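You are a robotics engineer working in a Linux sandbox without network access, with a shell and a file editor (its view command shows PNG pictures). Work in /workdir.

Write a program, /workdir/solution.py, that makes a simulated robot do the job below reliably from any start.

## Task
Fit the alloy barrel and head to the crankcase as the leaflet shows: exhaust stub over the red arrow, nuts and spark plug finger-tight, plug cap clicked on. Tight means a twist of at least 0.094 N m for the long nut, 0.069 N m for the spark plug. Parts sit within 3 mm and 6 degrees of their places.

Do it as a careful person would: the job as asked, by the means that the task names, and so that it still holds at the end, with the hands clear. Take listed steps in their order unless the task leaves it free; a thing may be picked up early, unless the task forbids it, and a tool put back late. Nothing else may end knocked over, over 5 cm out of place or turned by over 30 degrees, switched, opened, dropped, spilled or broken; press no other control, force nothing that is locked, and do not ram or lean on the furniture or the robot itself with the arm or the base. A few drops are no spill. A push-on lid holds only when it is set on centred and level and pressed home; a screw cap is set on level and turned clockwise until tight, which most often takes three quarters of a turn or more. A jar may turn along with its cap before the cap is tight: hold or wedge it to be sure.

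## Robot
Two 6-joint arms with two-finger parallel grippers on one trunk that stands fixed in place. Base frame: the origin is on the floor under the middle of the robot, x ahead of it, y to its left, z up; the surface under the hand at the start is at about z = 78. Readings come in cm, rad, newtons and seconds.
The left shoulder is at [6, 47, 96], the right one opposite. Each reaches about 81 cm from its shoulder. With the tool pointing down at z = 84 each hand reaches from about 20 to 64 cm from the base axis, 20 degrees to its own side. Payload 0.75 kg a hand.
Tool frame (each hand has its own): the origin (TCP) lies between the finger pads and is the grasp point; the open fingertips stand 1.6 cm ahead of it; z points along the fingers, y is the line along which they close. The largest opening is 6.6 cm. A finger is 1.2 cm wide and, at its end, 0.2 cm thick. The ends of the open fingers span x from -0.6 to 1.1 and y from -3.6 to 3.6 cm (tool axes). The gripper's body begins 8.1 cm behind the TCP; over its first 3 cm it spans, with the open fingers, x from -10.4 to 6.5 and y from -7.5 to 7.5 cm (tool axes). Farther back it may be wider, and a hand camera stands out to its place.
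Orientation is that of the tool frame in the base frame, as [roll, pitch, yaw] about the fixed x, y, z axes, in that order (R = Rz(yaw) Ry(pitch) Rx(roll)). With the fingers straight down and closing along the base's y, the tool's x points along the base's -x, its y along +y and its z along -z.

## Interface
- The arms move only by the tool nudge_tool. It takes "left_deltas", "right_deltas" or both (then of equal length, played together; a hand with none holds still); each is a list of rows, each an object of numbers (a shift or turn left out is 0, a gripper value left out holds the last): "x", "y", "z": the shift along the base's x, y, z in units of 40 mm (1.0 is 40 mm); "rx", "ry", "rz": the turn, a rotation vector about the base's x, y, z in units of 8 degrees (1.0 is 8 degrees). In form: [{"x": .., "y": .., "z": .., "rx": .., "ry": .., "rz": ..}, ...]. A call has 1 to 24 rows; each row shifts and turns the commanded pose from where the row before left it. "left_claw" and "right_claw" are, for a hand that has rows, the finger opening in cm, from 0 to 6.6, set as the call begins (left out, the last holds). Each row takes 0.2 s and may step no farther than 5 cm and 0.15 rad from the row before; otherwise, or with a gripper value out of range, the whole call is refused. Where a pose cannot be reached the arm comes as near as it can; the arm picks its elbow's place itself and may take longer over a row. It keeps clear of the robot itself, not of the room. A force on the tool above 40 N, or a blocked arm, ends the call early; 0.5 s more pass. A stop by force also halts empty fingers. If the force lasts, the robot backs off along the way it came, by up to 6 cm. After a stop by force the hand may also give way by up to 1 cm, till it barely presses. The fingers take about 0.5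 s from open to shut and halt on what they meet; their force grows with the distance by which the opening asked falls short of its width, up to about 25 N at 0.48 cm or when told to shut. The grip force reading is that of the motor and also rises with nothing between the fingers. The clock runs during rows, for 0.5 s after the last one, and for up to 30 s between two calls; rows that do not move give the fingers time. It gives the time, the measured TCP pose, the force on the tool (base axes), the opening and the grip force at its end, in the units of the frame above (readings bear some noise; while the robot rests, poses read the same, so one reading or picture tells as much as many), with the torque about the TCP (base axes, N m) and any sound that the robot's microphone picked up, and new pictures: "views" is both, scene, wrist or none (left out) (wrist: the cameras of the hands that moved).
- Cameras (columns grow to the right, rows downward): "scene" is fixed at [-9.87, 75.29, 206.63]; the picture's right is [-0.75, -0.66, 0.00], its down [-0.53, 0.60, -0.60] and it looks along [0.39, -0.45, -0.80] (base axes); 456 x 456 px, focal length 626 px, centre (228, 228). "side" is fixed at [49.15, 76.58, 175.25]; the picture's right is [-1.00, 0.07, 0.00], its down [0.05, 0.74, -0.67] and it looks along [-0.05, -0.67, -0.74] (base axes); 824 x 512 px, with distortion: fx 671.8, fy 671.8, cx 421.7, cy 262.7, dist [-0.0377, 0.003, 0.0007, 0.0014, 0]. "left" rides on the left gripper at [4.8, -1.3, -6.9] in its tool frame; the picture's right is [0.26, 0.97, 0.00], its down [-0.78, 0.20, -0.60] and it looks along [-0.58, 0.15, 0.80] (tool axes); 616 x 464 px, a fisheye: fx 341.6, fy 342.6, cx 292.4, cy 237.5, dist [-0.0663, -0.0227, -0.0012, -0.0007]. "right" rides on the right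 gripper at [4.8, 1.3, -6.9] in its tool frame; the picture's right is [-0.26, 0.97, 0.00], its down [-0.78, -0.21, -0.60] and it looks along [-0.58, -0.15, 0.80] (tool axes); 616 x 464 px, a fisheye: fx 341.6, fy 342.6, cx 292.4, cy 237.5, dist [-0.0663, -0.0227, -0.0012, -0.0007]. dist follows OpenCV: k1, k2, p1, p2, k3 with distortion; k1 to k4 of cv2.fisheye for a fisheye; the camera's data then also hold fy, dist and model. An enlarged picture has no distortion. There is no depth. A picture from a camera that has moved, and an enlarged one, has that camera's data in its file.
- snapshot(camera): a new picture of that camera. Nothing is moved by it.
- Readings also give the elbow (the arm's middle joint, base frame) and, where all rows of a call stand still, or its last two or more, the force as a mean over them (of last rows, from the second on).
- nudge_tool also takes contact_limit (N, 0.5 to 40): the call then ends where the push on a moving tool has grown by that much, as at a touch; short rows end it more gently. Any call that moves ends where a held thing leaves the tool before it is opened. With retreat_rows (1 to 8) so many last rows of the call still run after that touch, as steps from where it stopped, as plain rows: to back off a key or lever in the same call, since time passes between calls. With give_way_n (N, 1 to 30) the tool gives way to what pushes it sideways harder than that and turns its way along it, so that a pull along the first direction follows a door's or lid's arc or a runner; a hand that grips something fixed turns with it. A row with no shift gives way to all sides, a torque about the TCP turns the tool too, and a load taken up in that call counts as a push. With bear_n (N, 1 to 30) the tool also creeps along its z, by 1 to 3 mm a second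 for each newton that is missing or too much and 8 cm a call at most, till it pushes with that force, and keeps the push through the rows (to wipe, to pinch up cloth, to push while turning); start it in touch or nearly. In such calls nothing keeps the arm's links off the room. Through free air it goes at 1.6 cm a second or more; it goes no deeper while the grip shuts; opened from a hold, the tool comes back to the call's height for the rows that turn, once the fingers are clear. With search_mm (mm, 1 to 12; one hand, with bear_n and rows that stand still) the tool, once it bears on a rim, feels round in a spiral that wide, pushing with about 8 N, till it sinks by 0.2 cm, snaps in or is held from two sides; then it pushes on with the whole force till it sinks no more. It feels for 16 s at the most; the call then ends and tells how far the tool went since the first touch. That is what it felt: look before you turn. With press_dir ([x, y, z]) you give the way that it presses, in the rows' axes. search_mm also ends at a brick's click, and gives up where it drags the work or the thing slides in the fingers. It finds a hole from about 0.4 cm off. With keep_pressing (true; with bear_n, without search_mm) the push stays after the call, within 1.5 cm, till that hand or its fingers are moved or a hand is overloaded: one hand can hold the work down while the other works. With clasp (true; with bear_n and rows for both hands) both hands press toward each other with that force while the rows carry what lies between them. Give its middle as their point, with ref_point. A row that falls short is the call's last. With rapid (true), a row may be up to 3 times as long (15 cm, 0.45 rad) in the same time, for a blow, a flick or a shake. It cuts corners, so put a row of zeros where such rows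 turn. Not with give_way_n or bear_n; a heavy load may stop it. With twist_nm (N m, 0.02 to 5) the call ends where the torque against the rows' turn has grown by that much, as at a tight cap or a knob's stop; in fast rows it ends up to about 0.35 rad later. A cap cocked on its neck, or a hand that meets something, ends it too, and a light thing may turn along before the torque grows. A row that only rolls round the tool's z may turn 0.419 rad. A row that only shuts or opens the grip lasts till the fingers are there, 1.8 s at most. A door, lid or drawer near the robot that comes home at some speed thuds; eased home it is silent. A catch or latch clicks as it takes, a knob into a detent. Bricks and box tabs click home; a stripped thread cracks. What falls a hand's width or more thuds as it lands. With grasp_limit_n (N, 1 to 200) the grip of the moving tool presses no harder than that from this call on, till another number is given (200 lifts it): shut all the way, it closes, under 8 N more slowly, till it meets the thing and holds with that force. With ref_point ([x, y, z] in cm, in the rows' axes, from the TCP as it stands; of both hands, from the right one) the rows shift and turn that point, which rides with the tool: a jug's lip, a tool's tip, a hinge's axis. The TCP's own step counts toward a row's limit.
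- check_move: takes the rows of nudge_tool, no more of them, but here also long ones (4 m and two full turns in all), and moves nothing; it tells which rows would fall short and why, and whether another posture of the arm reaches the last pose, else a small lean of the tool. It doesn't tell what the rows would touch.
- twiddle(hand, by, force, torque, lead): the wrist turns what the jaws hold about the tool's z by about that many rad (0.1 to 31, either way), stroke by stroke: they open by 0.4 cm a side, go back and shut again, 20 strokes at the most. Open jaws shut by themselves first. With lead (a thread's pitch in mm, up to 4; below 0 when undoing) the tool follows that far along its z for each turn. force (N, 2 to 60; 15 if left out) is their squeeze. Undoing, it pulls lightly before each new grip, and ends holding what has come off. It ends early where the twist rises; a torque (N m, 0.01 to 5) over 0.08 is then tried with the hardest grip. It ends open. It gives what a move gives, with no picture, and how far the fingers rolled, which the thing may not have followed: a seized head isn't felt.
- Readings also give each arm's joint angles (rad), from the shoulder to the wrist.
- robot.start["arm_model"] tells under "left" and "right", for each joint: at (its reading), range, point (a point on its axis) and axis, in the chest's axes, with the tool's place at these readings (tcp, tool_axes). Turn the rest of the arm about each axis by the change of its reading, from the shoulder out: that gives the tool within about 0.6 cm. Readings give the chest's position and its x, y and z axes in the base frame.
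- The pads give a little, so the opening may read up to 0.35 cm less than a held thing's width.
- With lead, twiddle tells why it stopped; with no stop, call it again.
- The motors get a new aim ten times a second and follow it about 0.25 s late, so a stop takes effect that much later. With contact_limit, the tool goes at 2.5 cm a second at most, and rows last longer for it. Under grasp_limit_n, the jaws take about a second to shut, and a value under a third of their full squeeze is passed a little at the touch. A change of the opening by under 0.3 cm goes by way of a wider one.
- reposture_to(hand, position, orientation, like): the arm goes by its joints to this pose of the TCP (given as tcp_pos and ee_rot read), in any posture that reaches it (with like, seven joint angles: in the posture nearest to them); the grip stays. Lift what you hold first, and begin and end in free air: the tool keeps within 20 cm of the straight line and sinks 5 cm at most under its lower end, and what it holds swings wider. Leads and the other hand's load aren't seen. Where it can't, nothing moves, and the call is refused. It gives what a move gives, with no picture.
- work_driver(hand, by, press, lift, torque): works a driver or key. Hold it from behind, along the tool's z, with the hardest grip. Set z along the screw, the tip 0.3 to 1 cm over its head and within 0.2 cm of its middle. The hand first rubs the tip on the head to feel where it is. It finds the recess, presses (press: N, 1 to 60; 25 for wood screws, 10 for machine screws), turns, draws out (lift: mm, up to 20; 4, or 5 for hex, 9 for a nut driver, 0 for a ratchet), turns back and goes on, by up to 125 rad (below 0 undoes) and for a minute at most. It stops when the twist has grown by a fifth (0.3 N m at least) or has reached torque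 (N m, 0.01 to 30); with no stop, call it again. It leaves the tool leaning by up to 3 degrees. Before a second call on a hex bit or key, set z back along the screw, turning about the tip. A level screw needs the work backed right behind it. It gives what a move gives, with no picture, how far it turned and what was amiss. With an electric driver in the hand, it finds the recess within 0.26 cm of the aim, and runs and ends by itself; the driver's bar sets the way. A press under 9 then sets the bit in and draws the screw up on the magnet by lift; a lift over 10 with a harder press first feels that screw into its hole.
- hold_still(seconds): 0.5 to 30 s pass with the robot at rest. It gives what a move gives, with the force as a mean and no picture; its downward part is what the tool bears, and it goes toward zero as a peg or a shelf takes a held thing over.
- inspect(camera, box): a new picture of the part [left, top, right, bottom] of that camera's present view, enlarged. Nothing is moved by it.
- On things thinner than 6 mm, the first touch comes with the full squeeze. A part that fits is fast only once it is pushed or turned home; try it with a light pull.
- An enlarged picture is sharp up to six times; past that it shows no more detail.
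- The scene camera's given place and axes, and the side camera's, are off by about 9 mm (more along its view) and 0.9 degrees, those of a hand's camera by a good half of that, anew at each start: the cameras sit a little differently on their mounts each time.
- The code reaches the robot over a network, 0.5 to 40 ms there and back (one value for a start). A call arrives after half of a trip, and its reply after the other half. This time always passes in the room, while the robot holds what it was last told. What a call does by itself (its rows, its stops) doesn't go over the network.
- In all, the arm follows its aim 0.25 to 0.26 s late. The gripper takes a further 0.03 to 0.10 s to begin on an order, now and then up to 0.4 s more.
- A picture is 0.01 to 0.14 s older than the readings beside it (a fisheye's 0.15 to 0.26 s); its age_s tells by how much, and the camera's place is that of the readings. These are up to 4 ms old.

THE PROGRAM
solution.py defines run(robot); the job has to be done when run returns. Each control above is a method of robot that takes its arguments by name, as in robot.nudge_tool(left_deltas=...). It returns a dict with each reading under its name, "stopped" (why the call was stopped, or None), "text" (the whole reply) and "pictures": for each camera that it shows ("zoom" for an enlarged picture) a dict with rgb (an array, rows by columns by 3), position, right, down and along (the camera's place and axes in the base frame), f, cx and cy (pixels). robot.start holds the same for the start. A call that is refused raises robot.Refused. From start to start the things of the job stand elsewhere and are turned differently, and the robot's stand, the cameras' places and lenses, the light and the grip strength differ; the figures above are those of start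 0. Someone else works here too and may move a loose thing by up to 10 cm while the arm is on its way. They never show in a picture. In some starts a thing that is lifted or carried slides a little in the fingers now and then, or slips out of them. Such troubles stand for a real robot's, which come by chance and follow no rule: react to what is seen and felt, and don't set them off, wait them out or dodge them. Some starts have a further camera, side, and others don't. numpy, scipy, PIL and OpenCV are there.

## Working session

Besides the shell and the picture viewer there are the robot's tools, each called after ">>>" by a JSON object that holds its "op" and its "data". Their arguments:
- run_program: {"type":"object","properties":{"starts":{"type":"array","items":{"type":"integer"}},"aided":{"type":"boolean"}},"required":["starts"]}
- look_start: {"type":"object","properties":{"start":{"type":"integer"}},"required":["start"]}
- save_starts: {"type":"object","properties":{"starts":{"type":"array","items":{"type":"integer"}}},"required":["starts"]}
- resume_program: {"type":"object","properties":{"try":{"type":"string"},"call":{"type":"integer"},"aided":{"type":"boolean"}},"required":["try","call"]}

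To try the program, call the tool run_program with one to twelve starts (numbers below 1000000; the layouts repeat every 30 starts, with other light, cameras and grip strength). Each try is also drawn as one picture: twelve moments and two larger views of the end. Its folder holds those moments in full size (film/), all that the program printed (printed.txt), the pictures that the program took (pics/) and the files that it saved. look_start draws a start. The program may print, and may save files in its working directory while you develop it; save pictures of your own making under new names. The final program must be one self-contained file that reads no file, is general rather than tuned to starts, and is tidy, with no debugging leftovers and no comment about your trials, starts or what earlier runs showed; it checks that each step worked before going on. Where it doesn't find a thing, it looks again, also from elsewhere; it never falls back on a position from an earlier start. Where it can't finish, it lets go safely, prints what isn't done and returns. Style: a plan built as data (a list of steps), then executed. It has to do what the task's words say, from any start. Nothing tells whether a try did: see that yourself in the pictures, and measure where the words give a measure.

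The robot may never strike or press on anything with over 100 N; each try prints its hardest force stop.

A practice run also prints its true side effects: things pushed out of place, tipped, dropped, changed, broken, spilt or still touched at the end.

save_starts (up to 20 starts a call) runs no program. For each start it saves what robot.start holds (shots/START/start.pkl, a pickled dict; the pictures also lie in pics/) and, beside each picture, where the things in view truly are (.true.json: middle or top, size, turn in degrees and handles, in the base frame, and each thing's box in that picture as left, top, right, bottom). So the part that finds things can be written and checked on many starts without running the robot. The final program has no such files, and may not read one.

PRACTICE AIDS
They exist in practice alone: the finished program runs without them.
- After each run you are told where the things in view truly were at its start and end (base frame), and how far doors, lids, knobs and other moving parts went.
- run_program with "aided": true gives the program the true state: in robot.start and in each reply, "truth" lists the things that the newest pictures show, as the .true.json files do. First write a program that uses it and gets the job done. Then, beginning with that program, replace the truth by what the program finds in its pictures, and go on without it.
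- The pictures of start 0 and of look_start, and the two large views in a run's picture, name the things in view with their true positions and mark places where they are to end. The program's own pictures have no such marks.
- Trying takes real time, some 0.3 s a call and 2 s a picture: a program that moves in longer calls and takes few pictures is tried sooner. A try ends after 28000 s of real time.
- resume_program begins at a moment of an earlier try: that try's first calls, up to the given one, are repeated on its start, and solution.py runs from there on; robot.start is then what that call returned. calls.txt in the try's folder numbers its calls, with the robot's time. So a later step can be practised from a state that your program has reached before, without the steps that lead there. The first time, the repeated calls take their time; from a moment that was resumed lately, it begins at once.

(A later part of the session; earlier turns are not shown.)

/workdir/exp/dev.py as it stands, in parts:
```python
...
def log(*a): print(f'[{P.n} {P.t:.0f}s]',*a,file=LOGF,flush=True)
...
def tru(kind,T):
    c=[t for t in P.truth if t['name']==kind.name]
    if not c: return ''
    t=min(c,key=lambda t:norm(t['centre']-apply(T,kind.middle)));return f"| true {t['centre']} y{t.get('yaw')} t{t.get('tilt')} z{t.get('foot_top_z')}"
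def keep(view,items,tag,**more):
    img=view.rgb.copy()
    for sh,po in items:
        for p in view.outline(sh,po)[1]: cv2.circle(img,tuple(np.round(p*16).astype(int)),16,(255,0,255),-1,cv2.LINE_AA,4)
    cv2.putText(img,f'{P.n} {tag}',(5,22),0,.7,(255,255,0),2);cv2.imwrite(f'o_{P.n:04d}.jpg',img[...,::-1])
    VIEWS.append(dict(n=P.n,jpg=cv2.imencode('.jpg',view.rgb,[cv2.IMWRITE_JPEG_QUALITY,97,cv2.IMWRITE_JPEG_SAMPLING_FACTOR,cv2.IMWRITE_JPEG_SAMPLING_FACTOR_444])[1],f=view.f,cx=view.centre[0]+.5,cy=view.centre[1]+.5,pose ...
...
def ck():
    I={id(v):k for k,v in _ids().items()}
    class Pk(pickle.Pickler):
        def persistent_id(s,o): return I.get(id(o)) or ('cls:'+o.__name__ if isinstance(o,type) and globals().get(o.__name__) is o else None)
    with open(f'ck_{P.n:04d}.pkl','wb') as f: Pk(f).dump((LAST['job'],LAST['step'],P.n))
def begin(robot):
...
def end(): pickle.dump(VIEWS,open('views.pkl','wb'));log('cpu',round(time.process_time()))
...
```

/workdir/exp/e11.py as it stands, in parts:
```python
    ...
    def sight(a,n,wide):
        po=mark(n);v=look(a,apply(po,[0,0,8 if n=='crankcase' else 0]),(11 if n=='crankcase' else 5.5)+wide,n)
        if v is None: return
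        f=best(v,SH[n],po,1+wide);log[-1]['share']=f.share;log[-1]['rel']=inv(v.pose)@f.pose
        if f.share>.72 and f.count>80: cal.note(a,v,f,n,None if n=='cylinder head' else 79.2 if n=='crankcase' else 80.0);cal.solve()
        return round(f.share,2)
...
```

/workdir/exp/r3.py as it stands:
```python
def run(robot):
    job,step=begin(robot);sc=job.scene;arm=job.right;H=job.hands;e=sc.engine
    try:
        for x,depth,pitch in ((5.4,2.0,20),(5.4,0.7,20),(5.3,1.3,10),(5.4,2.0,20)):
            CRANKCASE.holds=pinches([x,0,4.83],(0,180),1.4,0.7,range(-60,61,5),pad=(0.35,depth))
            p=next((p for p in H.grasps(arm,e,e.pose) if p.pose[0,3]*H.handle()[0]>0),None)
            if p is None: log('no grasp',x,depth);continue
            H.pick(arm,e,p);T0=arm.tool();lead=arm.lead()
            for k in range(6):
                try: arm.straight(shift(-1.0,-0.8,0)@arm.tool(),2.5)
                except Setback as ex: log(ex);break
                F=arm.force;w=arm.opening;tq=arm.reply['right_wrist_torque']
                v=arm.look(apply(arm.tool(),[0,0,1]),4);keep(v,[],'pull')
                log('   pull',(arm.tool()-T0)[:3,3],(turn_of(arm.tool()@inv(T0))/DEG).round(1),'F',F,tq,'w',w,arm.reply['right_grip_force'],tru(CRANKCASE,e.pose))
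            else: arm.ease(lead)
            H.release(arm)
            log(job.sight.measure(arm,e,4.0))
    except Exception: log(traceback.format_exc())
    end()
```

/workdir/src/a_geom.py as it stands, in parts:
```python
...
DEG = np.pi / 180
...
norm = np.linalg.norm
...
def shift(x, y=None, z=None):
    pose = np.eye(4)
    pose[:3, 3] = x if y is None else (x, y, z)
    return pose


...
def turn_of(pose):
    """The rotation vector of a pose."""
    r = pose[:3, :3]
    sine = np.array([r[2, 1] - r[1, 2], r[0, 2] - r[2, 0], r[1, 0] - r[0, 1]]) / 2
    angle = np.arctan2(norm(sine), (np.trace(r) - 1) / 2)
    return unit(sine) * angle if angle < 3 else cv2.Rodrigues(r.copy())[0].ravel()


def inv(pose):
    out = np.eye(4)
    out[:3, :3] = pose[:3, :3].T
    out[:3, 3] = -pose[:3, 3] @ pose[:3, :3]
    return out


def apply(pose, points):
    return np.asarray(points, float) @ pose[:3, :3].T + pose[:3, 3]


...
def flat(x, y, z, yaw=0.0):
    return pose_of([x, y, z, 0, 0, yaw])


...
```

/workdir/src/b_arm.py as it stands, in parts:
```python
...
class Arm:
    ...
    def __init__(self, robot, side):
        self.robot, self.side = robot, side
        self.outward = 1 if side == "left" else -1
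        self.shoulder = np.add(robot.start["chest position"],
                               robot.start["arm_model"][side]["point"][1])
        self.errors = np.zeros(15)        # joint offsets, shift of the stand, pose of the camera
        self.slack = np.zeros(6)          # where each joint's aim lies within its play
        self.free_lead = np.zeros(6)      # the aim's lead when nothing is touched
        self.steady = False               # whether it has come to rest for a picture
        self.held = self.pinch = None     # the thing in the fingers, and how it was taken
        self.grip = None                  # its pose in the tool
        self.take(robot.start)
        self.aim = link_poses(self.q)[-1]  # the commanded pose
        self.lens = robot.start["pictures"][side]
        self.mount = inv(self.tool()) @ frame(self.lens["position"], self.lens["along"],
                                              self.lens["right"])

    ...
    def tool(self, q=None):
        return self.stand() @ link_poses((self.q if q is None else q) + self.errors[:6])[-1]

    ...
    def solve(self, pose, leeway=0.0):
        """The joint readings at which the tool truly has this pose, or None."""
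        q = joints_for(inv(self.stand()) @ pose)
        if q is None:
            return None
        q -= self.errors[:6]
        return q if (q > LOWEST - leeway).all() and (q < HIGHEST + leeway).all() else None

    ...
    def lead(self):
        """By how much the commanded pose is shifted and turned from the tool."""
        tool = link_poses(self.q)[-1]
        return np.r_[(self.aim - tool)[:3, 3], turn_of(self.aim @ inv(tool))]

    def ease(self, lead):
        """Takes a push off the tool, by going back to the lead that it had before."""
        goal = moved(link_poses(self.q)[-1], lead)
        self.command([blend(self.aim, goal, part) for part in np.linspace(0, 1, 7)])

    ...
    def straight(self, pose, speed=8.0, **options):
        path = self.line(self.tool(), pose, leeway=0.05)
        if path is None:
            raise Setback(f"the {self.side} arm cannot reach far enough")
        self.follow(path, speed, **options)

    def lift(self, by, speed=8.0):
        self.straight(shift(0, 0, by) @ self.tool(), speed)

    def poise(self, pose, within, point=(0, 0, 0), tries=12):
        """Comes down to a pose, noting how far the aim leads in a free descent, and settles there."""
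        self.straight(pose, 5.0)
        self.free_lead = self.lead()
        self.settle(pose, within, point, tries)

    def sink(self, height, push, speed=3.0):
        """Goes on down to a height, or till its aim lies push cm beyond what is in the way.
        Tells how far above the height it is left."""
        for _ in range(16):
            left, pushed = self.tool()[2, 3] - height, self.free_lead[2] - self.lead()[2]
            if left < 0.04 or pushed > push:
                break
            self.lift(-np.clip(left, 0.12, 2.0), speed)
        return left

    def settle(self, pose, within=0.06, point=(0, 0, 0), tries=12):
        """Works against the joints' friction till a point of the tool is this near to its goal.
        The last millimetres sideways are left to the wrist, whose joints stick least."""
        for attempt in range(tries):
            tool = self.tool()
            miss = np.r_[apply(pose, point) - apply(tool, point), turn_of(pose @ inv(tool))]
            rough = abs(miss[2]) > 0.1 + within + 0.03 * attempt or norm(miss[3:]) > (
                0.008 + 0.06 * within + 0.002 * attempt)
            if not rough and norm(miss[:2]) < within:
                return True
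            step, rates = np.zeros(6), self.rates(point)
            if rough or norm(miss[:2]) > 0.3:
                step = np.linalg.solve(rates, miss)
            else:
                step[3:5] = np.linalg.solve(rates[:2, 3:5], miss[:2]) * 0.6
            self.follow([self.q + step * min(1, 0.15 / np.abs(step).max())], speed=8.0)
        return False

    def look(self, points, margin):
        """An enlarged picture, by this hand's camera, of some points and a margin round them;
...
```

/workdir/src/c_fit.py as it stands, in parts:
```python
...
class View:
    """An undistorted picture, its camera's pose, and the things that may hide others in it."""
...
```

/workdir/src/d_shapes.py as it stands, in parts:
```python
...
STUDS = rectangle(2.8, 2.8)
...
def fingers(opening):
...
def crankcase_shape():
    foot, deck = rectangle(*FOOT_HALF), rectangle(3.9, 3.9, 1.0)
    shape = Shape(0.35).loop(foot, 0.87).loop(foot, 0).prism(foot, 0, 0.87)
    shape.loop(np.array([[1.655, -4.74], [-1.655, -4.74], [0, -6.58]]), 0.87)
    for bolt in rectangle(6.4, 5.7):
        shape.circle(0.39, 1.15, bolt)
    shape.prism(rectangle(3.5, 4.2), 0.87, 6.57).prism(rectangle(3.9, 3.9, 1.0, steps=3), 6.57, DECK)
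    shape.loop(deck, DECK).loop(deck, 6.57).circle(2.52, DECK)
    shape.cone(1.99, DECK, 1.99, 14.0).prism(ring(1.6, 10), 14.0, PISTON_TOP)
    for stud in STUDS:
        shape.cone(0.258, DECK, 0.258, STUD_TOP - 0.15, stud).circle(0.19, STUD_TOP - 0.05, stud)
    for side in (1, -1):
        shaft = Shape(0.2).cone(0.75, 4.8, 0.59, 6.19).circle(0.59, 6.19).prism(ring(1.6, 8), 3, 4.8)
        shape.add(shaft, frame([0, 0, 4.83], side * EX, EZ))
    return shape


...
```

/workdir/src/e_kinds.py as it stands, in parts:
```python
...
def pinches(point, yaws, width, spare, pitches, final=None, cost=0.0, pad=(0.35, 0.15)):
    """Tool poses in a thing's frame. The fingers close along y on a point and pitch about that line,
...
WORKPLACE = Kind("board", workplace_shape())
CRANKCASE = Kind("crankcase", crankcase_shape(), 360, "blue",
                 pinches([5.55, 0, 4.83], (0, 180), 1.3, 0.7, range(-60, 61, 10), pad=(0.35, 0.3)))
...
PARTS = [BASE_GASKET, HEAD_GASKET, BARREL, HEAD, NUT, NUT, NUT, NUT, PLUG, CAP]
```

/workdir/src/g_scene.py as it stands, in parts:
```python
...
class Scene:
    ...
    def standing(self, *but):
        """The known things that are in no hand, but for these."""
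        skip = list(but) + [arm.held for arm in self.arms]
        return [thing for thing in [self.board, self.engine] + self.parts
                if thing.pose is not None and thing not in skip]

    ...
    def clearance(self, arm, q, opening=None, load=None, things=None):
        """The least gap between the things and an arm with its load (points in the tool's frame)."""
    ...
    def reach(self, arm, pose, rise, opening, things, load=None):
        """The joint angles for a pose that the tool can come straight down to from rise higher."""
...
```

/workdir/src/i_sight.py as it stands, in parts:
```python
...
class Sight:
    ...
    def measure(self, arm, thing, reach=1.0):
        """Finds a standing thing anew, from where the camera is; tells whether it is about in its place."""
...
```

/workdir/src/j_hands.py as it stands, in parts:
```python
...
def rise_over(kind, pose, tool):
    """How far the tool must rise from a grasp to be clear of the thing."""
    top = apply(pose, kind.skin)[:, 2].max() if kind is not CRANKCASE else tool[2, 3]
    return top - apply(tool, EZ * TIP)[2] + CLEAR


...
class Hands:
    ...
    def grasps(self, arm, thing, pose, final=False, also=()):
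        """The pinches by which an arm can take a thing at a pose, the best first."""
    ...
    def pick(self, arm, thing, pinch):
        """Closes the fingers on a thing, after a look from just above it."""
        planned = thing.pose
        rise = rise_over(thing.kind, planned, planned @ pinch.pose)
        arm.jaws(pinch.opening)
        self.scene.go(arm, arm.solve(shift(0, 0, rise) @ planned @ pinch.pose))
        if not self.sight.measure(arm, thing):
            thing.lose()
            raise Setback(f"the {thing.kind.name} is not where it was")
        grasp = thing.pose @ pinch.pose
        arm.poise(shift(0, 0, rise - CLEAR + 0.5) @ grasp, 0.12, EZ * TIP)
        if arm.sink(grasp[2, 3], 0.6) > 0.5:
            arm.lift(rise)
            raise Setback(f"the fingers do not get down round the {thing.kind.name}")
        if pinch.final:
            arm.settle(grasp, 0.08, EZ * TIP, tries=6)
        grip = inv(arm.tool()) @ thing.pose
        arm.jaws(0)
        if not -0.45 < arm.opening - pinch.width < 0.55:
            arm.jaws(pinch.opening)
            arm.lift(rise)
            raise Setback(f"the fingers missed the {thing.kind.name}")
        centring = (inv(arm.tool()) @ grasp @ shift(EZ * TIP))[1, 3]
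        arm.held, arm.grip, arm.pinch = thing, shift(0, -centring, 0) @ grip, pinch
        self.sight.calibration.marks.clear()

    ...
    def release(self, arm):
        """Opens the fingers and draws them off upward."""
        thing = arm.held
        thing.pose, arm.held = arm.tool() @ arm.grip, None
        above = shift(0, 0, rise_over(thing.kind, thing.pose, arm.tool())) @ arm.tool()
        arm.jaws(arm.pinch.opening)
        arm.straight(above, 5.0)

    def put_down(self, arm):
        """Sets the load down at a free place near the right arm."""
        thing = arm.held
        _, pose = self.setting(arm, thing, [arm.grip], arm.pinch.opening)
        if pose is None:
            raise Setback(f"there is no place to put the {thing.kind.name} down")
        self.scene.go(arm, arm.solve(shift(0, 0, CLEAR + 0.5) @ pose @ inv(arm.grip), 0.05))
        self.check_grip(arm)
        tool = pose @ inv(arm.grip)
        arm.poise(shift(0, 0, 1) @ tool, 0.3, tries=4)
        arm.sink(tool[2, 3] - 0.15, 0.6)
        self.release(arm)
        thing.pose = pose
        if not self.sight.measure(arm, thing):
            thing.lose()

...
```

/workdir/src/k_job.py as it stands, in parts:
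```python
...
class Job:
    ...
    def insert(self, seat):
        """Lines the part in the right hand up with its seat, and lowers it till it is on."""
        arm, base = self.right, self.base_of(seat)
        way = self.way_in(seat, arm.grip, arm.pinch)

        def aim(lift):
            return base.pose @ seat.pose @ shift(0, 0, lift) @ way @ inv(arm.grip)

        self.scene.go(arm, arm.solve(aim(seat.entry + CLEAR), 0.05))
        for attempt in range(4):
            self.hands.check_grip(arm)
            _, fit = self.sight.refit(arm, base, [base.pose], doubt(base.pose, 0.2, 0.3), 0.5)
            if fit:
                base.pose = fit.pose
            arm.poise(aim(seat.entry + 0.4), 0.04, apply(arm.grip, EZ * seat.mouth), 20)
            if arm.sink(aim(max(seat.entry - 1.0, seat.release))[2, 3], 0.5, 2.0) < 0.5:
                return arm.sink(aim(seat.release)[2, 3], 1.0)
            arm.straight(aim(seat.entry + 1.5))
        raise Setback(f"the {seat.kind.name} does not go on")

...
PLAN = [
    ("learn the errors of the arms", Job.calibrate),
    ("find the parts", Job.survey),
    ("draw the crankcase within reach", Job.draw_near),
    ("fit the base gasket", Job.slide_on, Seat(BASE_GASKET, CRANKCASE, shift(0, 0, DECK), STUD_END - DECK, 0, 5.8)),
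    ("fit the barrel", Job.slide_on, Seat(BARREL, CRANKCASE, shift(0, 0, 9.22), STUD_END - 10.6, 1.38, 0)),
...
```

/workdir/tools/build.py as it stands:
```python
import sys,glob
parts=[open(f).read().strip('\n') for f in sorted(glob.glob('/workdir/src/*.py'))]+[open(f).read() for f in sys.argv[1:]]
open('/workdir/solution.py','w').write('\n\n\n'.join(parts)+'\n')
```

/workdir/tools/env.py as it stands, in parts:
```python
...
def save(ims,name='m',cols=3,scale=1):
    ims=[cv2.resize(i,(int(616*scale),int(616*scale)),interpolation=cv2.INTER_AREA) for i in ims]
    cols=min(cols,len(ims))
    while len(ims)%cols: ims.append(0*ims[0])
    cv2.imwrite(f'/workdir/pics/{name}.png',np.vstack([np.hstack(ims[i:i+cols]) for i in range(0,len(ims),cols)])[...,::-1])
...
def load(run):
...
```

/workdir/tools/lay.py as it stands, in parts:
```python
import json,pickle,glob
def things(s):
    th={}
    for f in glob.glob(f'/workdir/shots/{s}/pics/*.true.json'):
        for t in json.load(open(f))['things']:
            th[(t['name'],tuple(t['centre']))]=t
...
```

```bash
cd /workdir && sed -i 's/.prism(ring(1.6, 8), 3, 4.8)/.prism(ring(1.6, 8), 3, 4.2)/' src/d_shapes.py && cat > tools/ck.py <<'E'
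exec(open('/workdir/tools/env.py').read())
def loadck(path):
    I={**{k.name:k for k in PARTS+[CRANKCASE,WORKPLACE]},'robot':None,**{f'seat{i}':s[2] for i,s in enumerate(PLAN) if len(s)>2}}
    class Un(pickle.Unpickler):
        def persistent_load(s,k): return globals()[k[4:]] if k.startswith('cls:') else I[k]
    return Un(open(path,'rb')).load()[0]
def views(run,**want):
    out=[]
    for z in pickle.load(open(run+'/views.pkl','rb')):
        if all(z.get(k)==v for k,v in want.items()):
            v=View(dict(rgb=cv2.imdecode(z['jpg'],1),f=z['f'],cx=z['cx'],cy=z['cy']),z['pose'],[(fingers(z['w']),z['tool'])] if 'tool' in z else []);v.z=z;out.append(v)
    return out
E
cat > /tmp/t.py <<'E'
exec(open('/workdir/tools/ck.py').read())
job=loadck('/workdir/runs/016_start152/ck_0174.pkl');sc=job.scene;arm=job.right;e=sc.engine
for x,depth in ((5.55,.3),(5.4,.7),(5.4,1.3),(5.5,2)):
  for pitch in range(-60,61,10):
    for p in pinches([x,0,4.83],(180,),1.4,0.7,[pitch],pad=(0.35,depth)):
        q=arm.solve(e.pose@p.pose)
        if q is not None: print(x,depth,pitch,round(sc.clearance(arm,q,p.opening),2),sc.reach(arm,e.pose@p.pose,rise_over(CRANKCASE,e.pose,e.pose@p.pose),p.opening,sc.standing()) is not None)
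E
python3 /tmp/t.py
```

```text
5.55 0.3 -60 0.69 True
5.55 0.3 -50 0.69 True
5.55 0.3 -40 0.68 True
5.55 0.3 -30 -0.8 False
5.55 0.3 -20 -1.6 False
5.55 0.3 -10 -0.83 False
5.55 0.3 10 -1.53 False
5.55 0.3 20 -0.72 False
5.55 0.3 30 0.68 True
5.55 0.3 40 0.68 True
5.55 0.3 50 0.69 True
5.55 0.3 60 0.38 True
5.4 0.7 -60 0.34 True
5.4 0.7 -50 0.34 True
5.4 0.7 -40 0.37 True
5.4 0.7 -30 -0.93 False
5.4 0.7 -20 -1.49 False
5.4 0.7 -10 -0.91 False
5.4 0.7 10 -1.75 False
5.4 0.7 20 -0.83 False
5.4 0.7 30 0.41 True
5.4 0.7 40 0.36 True
5.4 0.7 50 0.34 True
5.4 0.7 60 0.18 True
5.4 1.3 -60 -0.1 False
5.4 1.3 -50 -0.01 False
5.4 1.3 -40 0.07 False
5.4 1.3 -30 -1.05 False
5.4 1.3 -20 -1.41 False
5.4 1.3 -10 -0.95 False
5.4 1.3 10 -1.83 False
5.4 1.3 20 -0.91 False
5.4 1.3 30 0.15 False
5.4 1.3 40 0.07 False
5.4 1.3 50 -0.01 False
5.4 1.3 60 -0.11 False
5.5 2 -60 -0.1 False
5.5 2 -50 -0.06 False
5.5 2 -40 -0.05 False
5.5 2 -30 -1.14 False
5.5 2 -20 -1.36 False
5.5 2 -10 -0.96 False
5.5 2 10 -1.85 False
5.5 2 20 -0.96 False
5.5 2 30 -0.03 False
5.5 2 40 0.08 False
5.5 2 50 0.04 False
5.5 2 60 -0.46 False
```

```bash
cd /workdir && sed -i 's/.prism(ring(1.6, 8), 3, 4.2)/.prism(ring(0.7, 8), 3, 4.8)/' src/d_shapes.py && sed -i 's/((5.4,2.0,20),(5.4,0.7,20),(5.3,1.3,10),(5.4,2.0,20))/((5.4,1.3,20),(5.2,0.7,20),(5.5,1.8,10),(5.3,1.0,20))/' exp/r3.py && python3 tools/build.py exp/dev.py exp/r3.py
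```

```text
(no output)
```

>>> {"op": "resume_program", "data": {"try": "016_start152", "call": 174, "aided": true}}

```text
start 152: the program ran to its end; ended at 276 s after 27 calls; force stops 0; side effects: none; picture: runs/018_start152/film.png
truly, at the start (base frame, cm): crankcase middle [56.3, -11.2, 89.1], turned 93.0 degrees; base gasket middle [36.2, 11.5, 80.1], turned -84.0 degrees; alloy barrel middle [56.7, -27.3, 83.2], turned 92.0 degrees; copper head gasket middle [50.0, 11.0, 80.0], turned -98.0 degrees; cylinder head middle [32.3, -22.7, 80.7], turned 158.0 degrees; long nut middle [54.5, 27.9, 79.5], turned 27.0 degrees; long nut middle [28.7, -0.5, 79.5], turned 78.0 degrees; long nut middle [50.1, 19.5, 80.7], turned 16.0 degrees; long nut middle [44.7, -8.9, 80.7], turned -1.0 degrees; spark plug middle [40.2, 27.6, 81.2], turned 57.0 degrees; plug cap middle [33.5, 27.8, 80.5], turned -50.0 degrees; engine parts board middle [44.0, -6.0, 79.3], turned -90.0 degrees; engine leaflet middle [68.4, 21.8, 91.3], turned -89.0 degrees
truly, at the end (base frame, cm): crankcase middle [53.6, -13.1, 89.1], turned 79.0 degrees; base gasket middle [35.9, 11.4, 80.1], turned -85.0 degrees; alloy barrel middle [50.6, -68.3, 82.0], turned 140.0 degrees; copper head gasket middle [49.7, 10.7, 80.0], turned -99.0 degrees; cylinder head middle [31.7, -22.8, 80.7], turned 157.0 degrees; long nut middle [54.5, 27.9, 79.5], turned 27.0 degrees; long nut middle [28.7, -0.5, 79.5], turned 78.0 degrees; long nut middle [49.9, 19.2, 80.7], turned 16.0 degrees; long nut middle [44.2, -9.1, 80.7], turned -2.0 degrees; spark plug middle [40.2, 27.6, 81.2], turned 57.0 degrees; plug cap middle [33.5, 27.8, 80.5], turned -50.0 degrees; engine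 parts board middle [43.5, -6.2, 79.3], turned -91.0 degrees; rusty flat bar middle [81.8, -19.1, 78.5], turned -152.0 degrees; pale bristled brush middle [84.3, -22.4, 84.1], turned 54.0 degrees; dark bristled brush middle [86.5, -35.1, 78.6], turned 163.0 degrees; wash tub middle [89.7, -22.8, 80.7], turned -144.0 degrees
truly, parts that move: vice jaw slides from 0 (shut) to 80 (open) mm: 0 at the start, 0 to 0 on the way, 0 at the end; vice screw bar turns from 0 (shut) to 200 (open) degrees: 0 at the start, 0 to 0 on the way, 0 at the end
```

```bash
cd /workdir && cat $(ls -d runs/* | tail -1)/log.txt | cut -c1-220
```

```text
[174 249s] resumed right [ 0.14  0.31  0.41 -0.12 -0.18 -0.42]
[174 249s] resumed left [-2.19 -6.52  5.21  2.38 -0.87 -1.91]
[174 249s]  PICK right crankcase [ 56.68 -11.37  88.98] y93.5 t1.7 lean 30 final False
[178 256s]    refit r crankcase m0.83 n176  d [-0.03 -0.01  0.07] [0.1 0.1 0. ] [ 56.65 -11.38  89.05] y93.5 t1.8 | true [56.3, -11.2, 89.1] y93.0 t2 z[78.8, 99.3] 
[179 258s]    settle True 0 [-0.09  0.03  0.1 ] [ 0.1  0.4 -0.1]
[180 259s]    sink left -0.0 moved [-0.06 -0.04 -1.99] [-0.  0.  0.] F [1.  0.6 2.5]
[181 260s]    closed 1.49 of 1.4
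[184 262s]    pull [-0.75 -0.37 -0.  ] [ 0.3 -0.2 -0.9] F [17.   9.  -1.9] [-0.06, 0.18, 0.01] w 1.49 29.7 | true [55.8, -11.5, 89.1] y91.0 t2 z[78.9, 99.3]
[187 265s]    pull [-1.88 -0.95  0.01] [ 0.4  0.  -0.7] F [16.1  7.9 -3.1] [-0.09, 0.17, -0.02] w 1.48 29.5 | true [55.0, -12.1, 89.1] y85.0 t1 z[78.9, 99.3]
[190 267s]    pull [-3.05 -1.37  0.  ] [ 0.4  0.3 -0.9] F [16.9 10.6 -3.3] [-0.07, 0.2, -0.08] w 1.5 30.7 | true [54.3, -12.5, 89.1] y80.0 t1 z[79.0, 99.3]
[193 269s]    pull [-3.83 -2.33 -0.21] [ 0.4  0.3 -1.5] F [21.7 12.5 -9. ] [-0.07, 0.08, -0.27] w 1.28 30.0 | true [53.8, -13.0, 89.1] y79.0 t1 z[79.0, 99.3]
[194 270s]   nudge_tool {} right joints allow a turn about the tool's z of: [1.396, -4.538]|stopped in row 4 (right hand): the held thing left the tool; the commanded pose is now the measured one
[194 270s] the right arm was stopped: stopped in row 4 (right hand): the held thing left the tool; the commanded pose is now the measured one
[194 270s]  RELEASE crankcase [ 51.9  -15.51  88.76] y93.1 t2.0 w 0.01 F [-5.3 -1.8  1. ]
[198 274s]    refit r crankcase m0.28 n67 BAD d [1.07 1.52 0.27] [ -3.9  -4.1 -14.6] [ 52.96 -14.    89.03] y78.4 t4.1 | true [53.6, -13.1, 89.1] y79.0 t2 z[78.9, 99.4] 
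[198 274s] False
[198 274s]  PICK right crankcase [ 51.9  -15.51  88.76] y93.1 t2.0 lean 30 final False
[201 276s]    refit r crankcase m0.26 n68 BAD d [0.89 0.99 0.41] [ 3.8 -2.3 -7.6] [ 52.79 -14.52  89.17] y85.6 t4.1 | true [53.6, -13.1, 89.1] y79.0 t2 z[78.9, 99.4] 
[201 276s] Traceback (most recent call last):
  File "solution.py", line 1980, in run
    H.pick(arm,e,p);T0=arm.tool();lead=arm.lead()
    ~~~~~~^^^^^^^^^
  File "solution.py", line 1904, in <lambda>
    def deco(f): setattr(cls,name,lambda *a,**k:f(old,*a,**k))
                                                ~^^^^^^^^^^^^
  File "solution.py", line 1925, in _
    ck();log(' PICK',arm.side,thing.kind.name,pp(thing.kind,thing.pose),f'lean {180-tilt_of(thing.pose@pinch.pose)/DEG:.0f} final {pinch.final}');old(s,arm,thing,pinch);log('   closed',arm.opening,'of',round(pinch.width,
                                                                                                                                                  ~~~^^^^^^^^^^^^^^^^^^^
  File "solution.py", line 1602, in pick
    raise Setback(f"the {thing.kind.name} is not where it was")
<run_path>.Setback: the crankcase is not where it was

[201 276s] cpu 2
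```

```bash
cd /workdir && cat > /tmp/t.py <<'E'
import sys;sys.path.insert(0,'tools')
from lay import things
import numpy as np
for n in list(range(30))+[31,60,61]:
    T=things(n);c=[t for t in T if t['name']=='crankcase'][0];b=[t for t in T if 'board' in t['name']][0]
    d=np.array(c['centre'])-[6,-47,0];be=np.degrees(np.arctan2(d[1],d[0]))
    print(n,np.round(np.array(c['centre'])-b['centre'],1)[:2],'yaw',c['yaw'],'T',c.get('tilt'),c['foot_top_z'],c['size'],'dist',round(np.hypot(*d[:2]),1),'off',round((c['yaw']-be+90)%180-90),'board',b['centre'][:2],b['size'] if n==0 else '')
E
python3 /tmp/t.py; cat > /tmp/t2.py <<'E'
exec(open('/workdir/tools/ck.py').read())
V=[v for r in ('013_start152','013_start155','013_start179') for v in views('/workdir/runs/'+r,kind='crankcase')]
def el(v): d=v.pose[:3,3]-v.z['fit'][0][:3,3];return np.arcsin(d[2]/norm(d))/DEG
V.sort(key=el);print([round(el(v)) for v in V]);save([v.rgb for v in V[:6]])
E
python3 /tmp/t2.py
```

```text
0 [5. 0.] yaw -90.0 T 0 [79.2, 99.3] [15.0, 13.6, 20.1] dist 64.1 off 56 board [54.0, -11.0] [63.0, 27.0, 2.6]
1 [ 6.9 -3.4] yaw 12.0 T 0 [79.2, 99.3] [15.0, 13.6, 20.1] dist 65.6 off -28 board [49.0, -1.0] 
2 [12.3 -5.2] yaw 93.0 T 2 [78.8, 99.3] [15.0, 13.6, 20.1] dist 61.7 off 58 board [44.0, -6.0] 
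3 [5. 0.] yaw -90.0 T 0 [79.2, 99.3] [15.0, 13.6, 20.1] dist 70.0 off 43 board [49.0, 4.0] 
4 [ 7.3 -3.7] yaw 13.0 T 0 [79.2, 99.3] [15.0, 13.6, 20.1] dist 69.0 off -30 board [49.0, 4.0] 
5 [5. 0.] yaw -90.0 T 0 [79.2, 99.3] [15.0, 13.6, 20.1] dist 56.1 off 50 board [44.0, -11.0] 
6 [11.5 -9.5] yaw 176.0 T 2 [78.8, 99.3] [15.0, 13.6, 20.1] dist 66.6 off -41 board [47.6, 2.7] 
7 [5. 0.] yaw -90.0 T 0 [79.2, 99.3] [15.0, 13.6, 20.1] dist 59.4 off 46 board [44.0, -6.0] 
8 [5. 0.] yaw -90.0 T 0 [79.2, 99.3] [15.0, 13.6, 20.1] dist 70.0 off 43 board [49.0, 4.0] 
9 [ 3.  -0.9] yaw 70.0 T 0 [79.2, 99.3] [15.0, 13.6, 20.1] dist 68.0 off 23 board [49.0, 4.0] 
10 [5. 0.] yaw -90.0 T 0 [79.2, 99.3] [15.0, 13.6, 20.1] dist 60.0 off 53 board [49.0, -11.0] 
11 [5. 0.] yaw -91.0 T 0 [79.2, 99.3] [15.0, 13.6, 20.1] dist 57.7 off 47 board [43.6, -8.1] 
12 [5. 0.] yaw -90.0 T 0 [79.2, 99.3] [15.0, 13.6, 20.1] dist 60.0 off 53 board [49.0, -11.0] 
13 [5. 0.] yaw -90.0 T 0 [79.2, 99.3] [15.0, 13.6, 20.1] dist 70.0 off 43 board [49.0, 4.0] 
14 [12.8 -5.4] yaw -130.0 T 0 [79.2, 99.3] [15.0, 13.6, 20.1] dist 69.0 off 14 board [49.0, -1.0] 
15 [3.1 0.7] yaw -69.0 T 0 [79.2, 99.3] [15.0, 13.6, 20.1] dist 62.9 off 75 board [54.0, -11.0] 
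16 [5. 0.] yaw -90.0 T 0 [79.2, 99.3] [15.0, 13.6, 20.1] dist 67.9 off 45 board [48.6, 1.4] 
17 [5. 0.] yaw -90.0 T 0 [79.2, 99.3] [15.0, 13.6, 20.1] dist 59.4 off 46 board [44.0, -6.0] 
18 [5. 0.] yaw -90.0 T 0 [79.2, 99.3] [15.0, 13.6, 20.1] dist 59.4 off 46 board [44.0, -6.0] 
19 [5. 0.] yaw -90.0 T 0 [79.2, 99.3] [15.0, 13.6, 20.1] dist 66.5 off 46 board [49.0, -1.0] 
20 [5. 0.] yaw -90.0 T 0 [79.2, 99.3] [15.0, 13.6, 20.1] dist 66.5 off 46 board [49.0, -1.0] 
21 [5. 0.] yaw -90.0 T 0 [79.2, 99.3] [15.0, 13.6, 20.1] dist 70.0 off 43 board [49.0, 4.0] 
22 [ 4.4 -4.5] yaw 91.0 T 0 [79.2, 99.3] [15.0, 13.6, 20.1] dist 52.8 off 54 board [44.0, -11.0] 
23 [5. 0.] yaw -90.0 T 0 [79.2, 99.3] [15.0, 13.6, 20.1] dist 70.0 off 43 board [49.0, 4.0] 
24 [15.5 -5.2] yaw -166.0 T 6 [77.9, 99.8] [15.0, 13.6, 20.1] dist 59.4 off -12 board [44.0, -16.0] 
25 [5. 0.] yaw -90.0 T 0 [79.2, 99.3] [15.0, 13.6, 20.1] dist 64.1 off 56 board [54.0, -11.0] 
26 [14.9 -6. ] yaw 35.0 T 6 [77.9, 100.0] [15.0, 13.6, 20.1] dist 72.2 off -2 board [48.6, 2.7] 
27 [5. 0.] yaw -90.0 T 0 [79.2, 99.3] [15.0, 13.6, 20.1] dist 70.2 off 49 board [54.0, -1.0] 
28 [5. 0.] yaw -90.0 T 0 [79.2, 99.3] [15.0, 13.6, 20.1] dist 57.1 off 57 board [49.0, -16.0] 
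29 [5. 0.] yaw -90.0 T 0 [79.2, 99.3] [15.0, 13.6, 20.1] dist 59.4 off 46 board [44.0, -6.0] 
31 [ 6.9 -3.4] yaw 12.0 T 0 [79.2, 99.3] [15.0, 13.6, 20.1] dist 65.6 off -28 board [49.0, -1.0] 
60 [5. 0.] yaw -90.0 T 0 [79.2, 99.3] [15.0, 13.6, 20.1] dist 64.1 off 56 board [54.0, -11.0] 
61 [ 6.9 -3.4] yaw 12.0 T 0 [79.2, 99.3] [15.0, 13.6, 20.1] dist 65.6 off -28 board [49.0, -1.0] 
[39, 41, 42, 47, 50, 50, 50, 52, 53, 54, 54, 55, 55, 55, 57, 58, 63, 64, 64, 65, 67, 69, 70, 70, 73, 77]
```

View /workdir/pics/m.png

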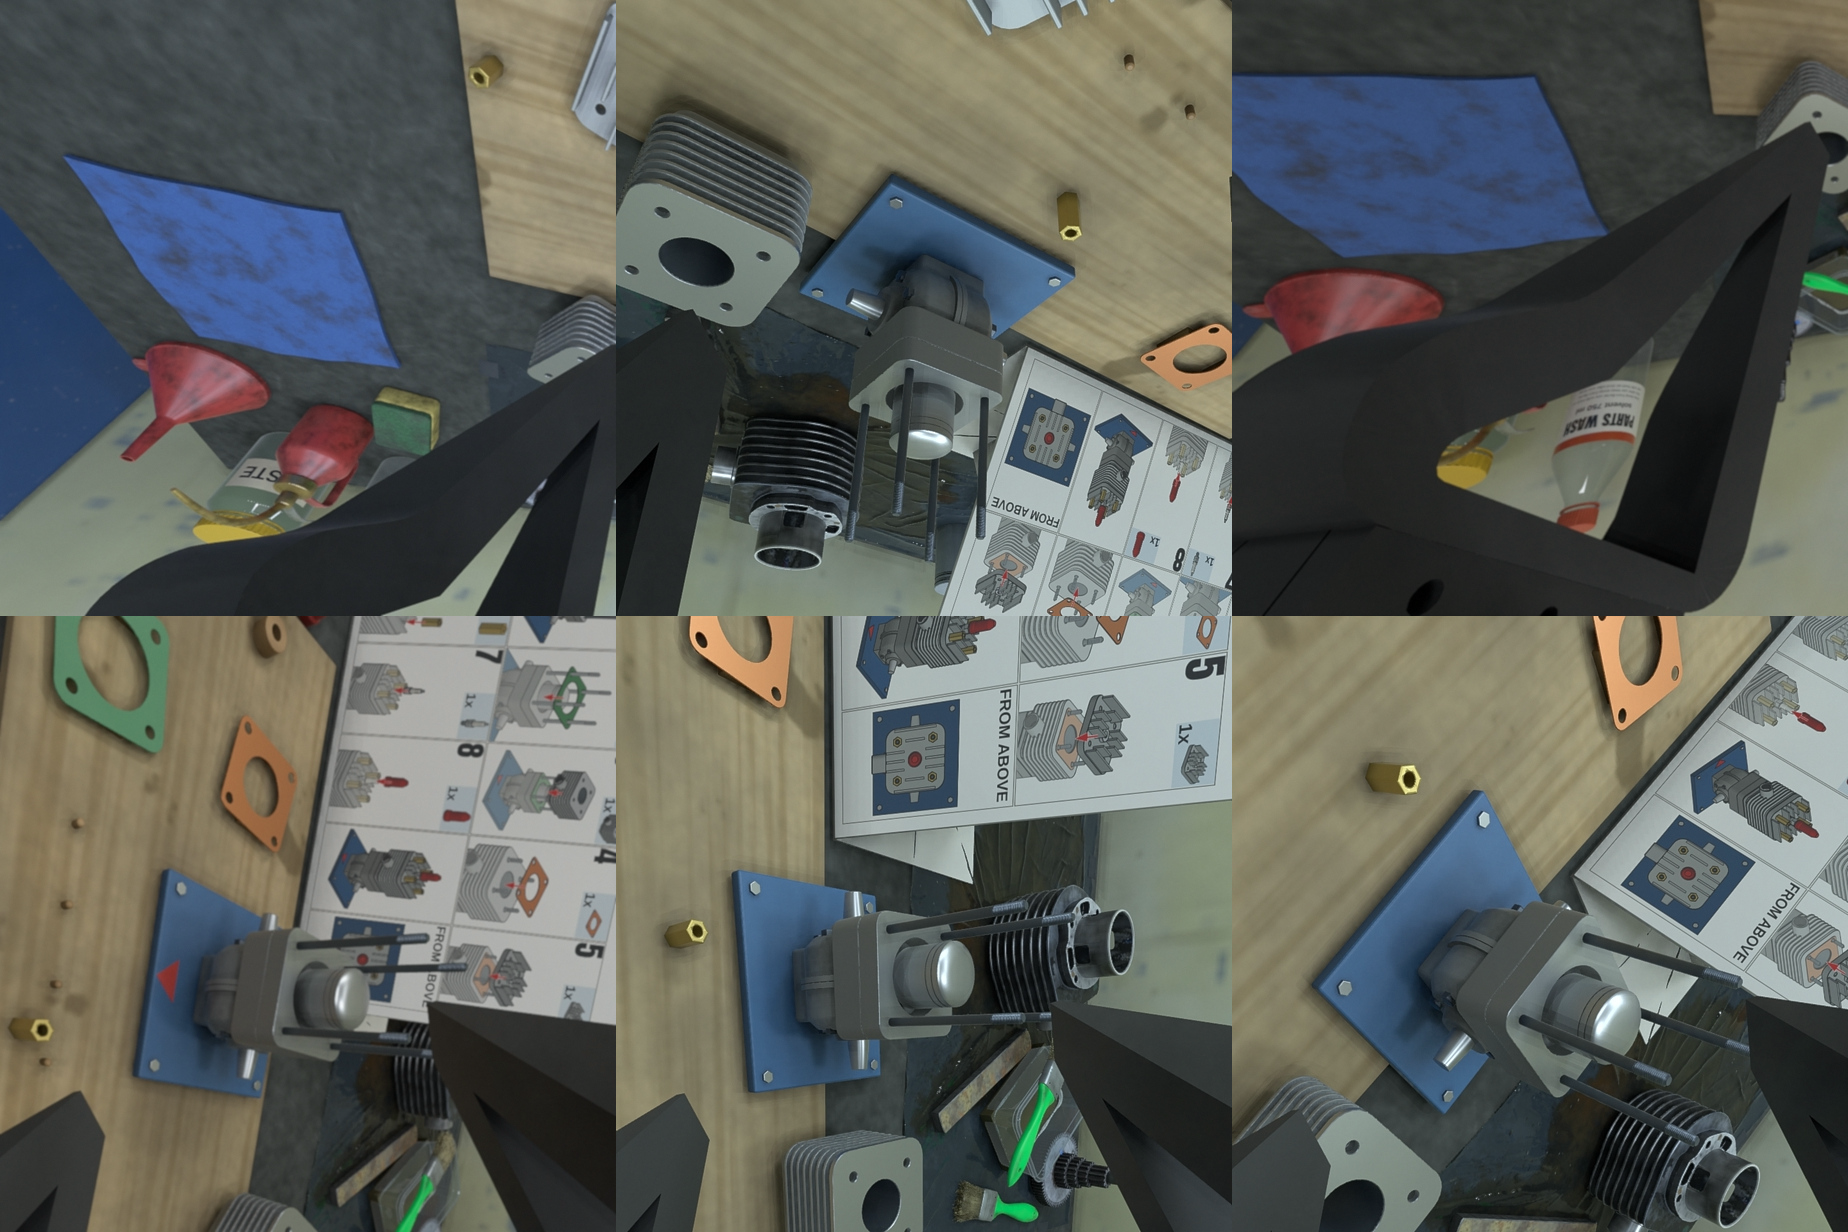

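```bash
cd /workdir && cat > exp/r3.py <<'E'
def run(robot):
    job,step=begin(robot);sc=job.scene;arm=job.right;H=job.hands;e=sc.engine
    try:
        CRANKCASE.holds=[p._replace(pose=shift(*s,0)@p.pose,cost=0) for s in STUDS for p in pinches([0,0,12],range(0,360,15),0.55,0.7,range(30,56,8),pad=(0.35,1.0))]
        for up,d in ((1.2,(-1.2,-.6)),(0.6,(-.6,-1.3)),(1.8,(-.3,-1.4))):
            p=next(H.grasps(arm,e,e.pose),None)
            if p is None: log('no grasp');continue
            log(p.pose[:3,3])
            H.pick(arm,e,p);T0=arm.tool();lead=arm.lead();arm.lift(up,2);log('up',(arm.tool()-T0)[:3,3],arm.force)
            for k in range(6):
                try: arm.straight(shift(*d,0)@arm.tool(),2.5)
                except Setback as ex: log(ex);break
                F=arm.force;w=arm.opening;tq=arm.reply['right_wrist_torque']
                v=arm.look(apply(arm.tool(),[0,0,1]),4);keep(v,[],'pull')
                log('   pull',(arm.tool()-T0)[:3,3],(turn_of(arm.tool()@inv(T0))/DEG).round(1),'F',F,tq,'w',w,arm.reply['right_grip_force'],tru(CRANKCASE,e.pose))
            else: arm.ease(lead)
            H.release(arm)
            v=arm.look(apply(arm.tool(),[0,0,1]),4);t=[t for t in P.truth if t['name']=='crankcase'][0];e.pose=flat(t['centre'][0],t['centre'][1],79.2,t['yaw']*DEG)
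            log(job.sight.measure(arm,e,2.0))
    except Exception: log(traceback.format_exc()[-300:])
    end()
E
python3 tools/build.py exp/dev.py exp/r3.py
```

```text
(no output)
```

>>> {"op": "resume_program", "data": {"try": "016_start152", "call": 174, "aided": true}}

```text
start 152: the program ran to its end; ended at 251 s after 1 calls; force stops 0; side effects: none; picture: runs/019_start152/film.png
truly, at the start (base frame, cm): crankcase middle [56.3, -11.2, 89.1], turned 93.0 degrees; base gasket middle [36.2, 11.5, 80.1], turned -84.0 degrees; alloy barrel middle [56.7, -27.3, 83.2], turned 92.0 degrees; copper head gasket middle [50.0, 11.0, 80.0], turned -98.0 degrees; cylinder head middle [32.3, -22.7, 80.7], turned 158.0 degrees; long nut middle [54.5, 27.9, 79.5], turned 27.0 degrees; long nut middle [28.7, -0.5, 79.5], turned 78.0 degrees; long nut middle [50.1, 19.5, 80.7], turned 16.0 degrees; long nut middle [44.7, -8.9, 80.7], turned -1.0 degrees; spark plug middle [40.2, 27.6, 81.2], turned 57.0 degrees; plug cap middle [33.5, 27.8, 80.5], turned -50.0 degrees; engine parts board middle [44.0, -6.0, 79.3], turned -90.0 degrees; engine leaflet middle [68.4, 21.8, 91.3], turned -89.0 degrees
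truly, at the end (base frame, cm): crankcase middle [56.3, -11.2, 89.1], turned 93.0 degrees; base gasket middle [36.2, 11.5, 80.1], turned -84.0 degrees; alloy barrel middle [50.6, -68.3, 82.0], turned 140.0 degrees; copper head gasket middle [50.0, 11.0, 80.0], turned -98.0 degrees; cylinder head middle [32.3, -22.7, 80.7], turned 158.0 degrees; long nut middle [54.5, 27.9, 79.5], turned 27.0 degrees; long nut middle [28.7, -0.5, 79.5], turned 78.0 degrees; long nut middle [50.1, 19.5, 80.7], turned 16.0 degrees; long nut middle [44.7, -8.9, 80.7], turned -1.0 degrees; spark plug middle [40.2, 27.6, 81.2], turned 57.0 degrees; plug cap middle [33.5, 27.8, 80.5], turned -50.0 degrees; vice jaw middle [26.9, -69.0, 85.0], slid to 0.0 (shut 0.0, open 8.0); rag middle [65.7, -60.2, 78.3], its own corners [[54.7, -50.2, 78.3], [55.5, -70.6, 78.3], [76.1, -69.9, 78.3], [75.3, -49.4, 78.4]], 100% lying open; vice screw bar middle [19.5, -69.0, 82.6], turned to 0.0 degrees (shut 0.0, open 200.0); funnel middle [84.0, -73.0, 84.2], turned -90.0 degrees; empty oil can middle [87.0, -60.0, 87.3], turned 10.0 degrees
truly, parts that move: vice jaw slides from 0 (shut) to 80 (open) mm: 0 at the start, 0 to 0 on the way, 0 at the end; vice screw bar turns from 0 (shut) to 200 (open) degrees: 0 at the start, 0 to 0 on the way, 0 at the end
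```

```bash
cd /workdir && cat $(ls -d runs/* | tail -1)/log.txt | cut -c1-200
```

```text
[174 249s] resumed right [ 0.14  0.31  0.41 -0.12 -0.18 -0.42]
[174 249s] resumed left [-2.19 -6.52  5.21  2.38 -0.87 -1.91]
[174 249s] [ 2.8   3.47 12.17]
[174 249s]  PICK right crankcase [ 56.68 -11.37  88.98] y93.5 t1.7 lean 44 final False
[175 251s] ^^^^
  File "solution.py", line 1076, in go
    arm.follow(self.route(arm, goal), 12.0 if arm.held else 16.0)
               ~~~~~~~~~~^^^^^^^^^^^
  File "solution.py", line 1056, in route
    raise Setback(f"the {arm.side} arm finds no free way")
<run_path>.Setback: the right arm finds no free way

[175 251s] cpu 2
```

```bash
cd /workdir && sed -i 's/ if kind is not CRANKCASE else tool\[2, 3\]//' src/j_hands.py && python3 tools/build.py exp/dev.py exp/r3.py
```

```text
(no output)
```

>>> {"op": "resume_program", "data": {"try": "016_start152", "call": 174, "aided": true}}

```text
start 152: the program ran to its end; ended at 265 s after 9 calls; force stops 0; side effects: none; picture: runs/020_start152/film.png
truly, at the start (base frame, cm): crankcase middle [56.3, -11.2, 89.1], turned 93.0 degrees; base gasket middle [36.2, 11.5, 80.1], turned -84.0 degrees; alloy barrel middle [56.7, -27.3, 83.2], turned 92.0 degrees; copper head gasket middle [50.0, 11.0, 80.0], turned -98.0 degrees; cylinder head middle [32.3, -22.7, 80.7], turned 158.0 degrees; long nut middle [54.5, 27.9, 79.5], turned 27.0 degrees; long nut middle [28.7, -0.5, 79.5], turned 78.0 degrees; long nut middle [50.1, 19.5, 80.7], turned 16.0 degrees; long nut middle [44.7, -8.9, 80.7], turned -1.0 degrees; spark plug middle [40.2, 27.6, 81.2], turned 57.0 degrees; plug cap middle [33.5, 27.8, 80.5], turned -50.0 degrees; engine parts board middle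 [44.0, -6.0, 79.3], turned -90.0 degrees; engine leaflet middle [68.4, 21.8, 91.3], turned -89.0 degrees
truly, at the end (base frame, cm): crankcase middle [56.3, -11.2, 89.1], turned 93.0 degrees; base gasket middle [36.2, 11.5, 80.1], turned -84.0 degrees; alloy barrel middle [50.6, -68.3, 82.0], turned 140.0 degrees; copper head gasket middle [50.0, 11.0, 80.0], turned -98.0 degrees; cylinder head middle [32.3, -22.7, 80.7], turned 158.0 degrees; long nut middle [54.5, 27.9, 79.5], turned 27.0 degrees; long nut middle [28.7, -0.5, 79.5], turned 78.0 degrees; long nut middle [50.1, 19.5, 80.7], turned 16.0 degrees; long nut middle [44.7, -8.9, 80.7], turned -1.0 degrees; spark plug middle [40.2, 27.6, 81.2], turned 57.0 degrees; plug cap middle [33.5, 27.8, 80.5], turned -50.0 degrees; engine parts board middle [44.0, -6.0, 79.3], turned -90.0 degrees; engine leaflet middle [68.4, 21.8, 91.3], turned -89.0 degrees; pale bristled brush middle [84.3, -22.4, 84.1], turned 54.0 degrees; rusty flat bar middle [81.8, -19.1, 78.5], turned -152.0 degrees; cylinder barrel middle [87.1, -6.4, 84.3], turned -90.0 degrees
truly, parts that move: vice jaw slides from 0 (shut) to 80 (open) mm: 0 at the start, 0 to 0 on the way, 0 at the end; vice screw bar turns from 0 (shut) to 200 (open) degrees: 0 at the start, 0 to 0 on the way, 0 at the end
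```

```bash
cd /workdir && cat $(ls -d runs/* | tail -1)/log.txt | cut -c1-200
```

```text
[174 249s] resumed right [ 0.14  0.31  0.41 -0.12 -0.18 -0.42]
[174 249s] resumed left [-2.19 -6.52  5.21  2.38 -0.87 -1.91]
[174 249s] [ 2.8   3.47 12.17]
[174 249s]  PICK right crankcase [ 56.68 -11.37  88.98] y93.5 t1.7 lean 44 final False
[179 259s]    refit r crankcase m0.90 n394  d [ 0.03 -0.06  0.07] [-0.   0.3  0. ] [ 56.71 -11.44  89.04] y93.5 t2.0 | true [56.3, -11.2, 89.1] y93.0 t2 z[78.8, 99.3] 
[181 261s]    settle True 1 [ 0.02 -0.05  0.05] [ 0.2 -0.4 -0.1]
[182 263s]    sink left 7.72 moved [-0.12 -0.05 -1.48] [ 0.3 -0.3  0.2] F [0.5 0.6 1. ]
[183 265s]                                                                                           ~~~^^^^^^^^^^^^^^^^^^^
  File "solution.py", line 1607, in pick
    raise Setback(f"the fingers do not get down round the {thing.kind.name}")
<run_path>.Setback: the fingers do not get down round the crankcase

[183 265s] cpu 1
```

```bash
cd /workdir && cat > tools/sub.py <<'E'
def sub(f,a,b,n=1):
    f=f if '/' in f else __import__('glob').glob(f'/workdir/src/{f}_*.py')[0]
    s=open(f).read();assert a in s,(f,a);open(f,'w').write(s.replace(a,b,n))
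def between(f,a,b,new):
    f=f if '/' in f else __import__('glob').glob(f'/workdir/src/{f}_*.py')[0]
    s=open(f).read();i=s.index(a);j=s.index(b,i+1) if b else len(s);open(f,'w').write(s[:i]+new+s[j:])
E
PYTHONPATH=tools python3 - <<'E'
from sub import *
between('b','    def poise(','    def settle(','''    def poise(self, pose, within, point=(0, 0, 0), tries=12):
        self.straight(pose, 5.0)
        self.settle(pose, within, point, tries)

    def sink(self, height, push=0.9, stride=1.5):
        """Goes straight down to a height, or till it has stood still while its aim went on by push cm.
        Tells how far above the height it is left."""
        behind, left = 0.0, self.tool()[2, 3] - height
        while left > 0.04 and behind < push:
            step, before = min(max(left, 0.1 + 0.3 * behind), stride, push + 0.4 - behind if behind else stride), left
            self.lift(-step, 3.0)
            left = self.tool()[2, 3] - height
            behind = 0.0 if before - left > 0.6 * step else behind + step - (before - left)
        return left

''')
sub('b','''        self.free_lead = np.zeros(6)      # the aim's lead when nothing is touched\n''','')
sub('j','arm.sink(grasp[2, 3], 0.6)','arm.sink(grasp[2, 3])')
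sub('j','arm.sink(tool[2, 3] - 0.15, 0.6)','arm.sink(tool[2, 3] - 0.15, 0.7)')
sub('k','[2, 3], 0.5, 2.0) < 0.5','[2, 3], 0.8, 0.7) < 0.5')
sub('k','[2, 3], 1.0)','[2, 3], 1.3)')
E
python3 tools/build.py exp/dev.py exp/r3.py
```

```text
(no output)
```

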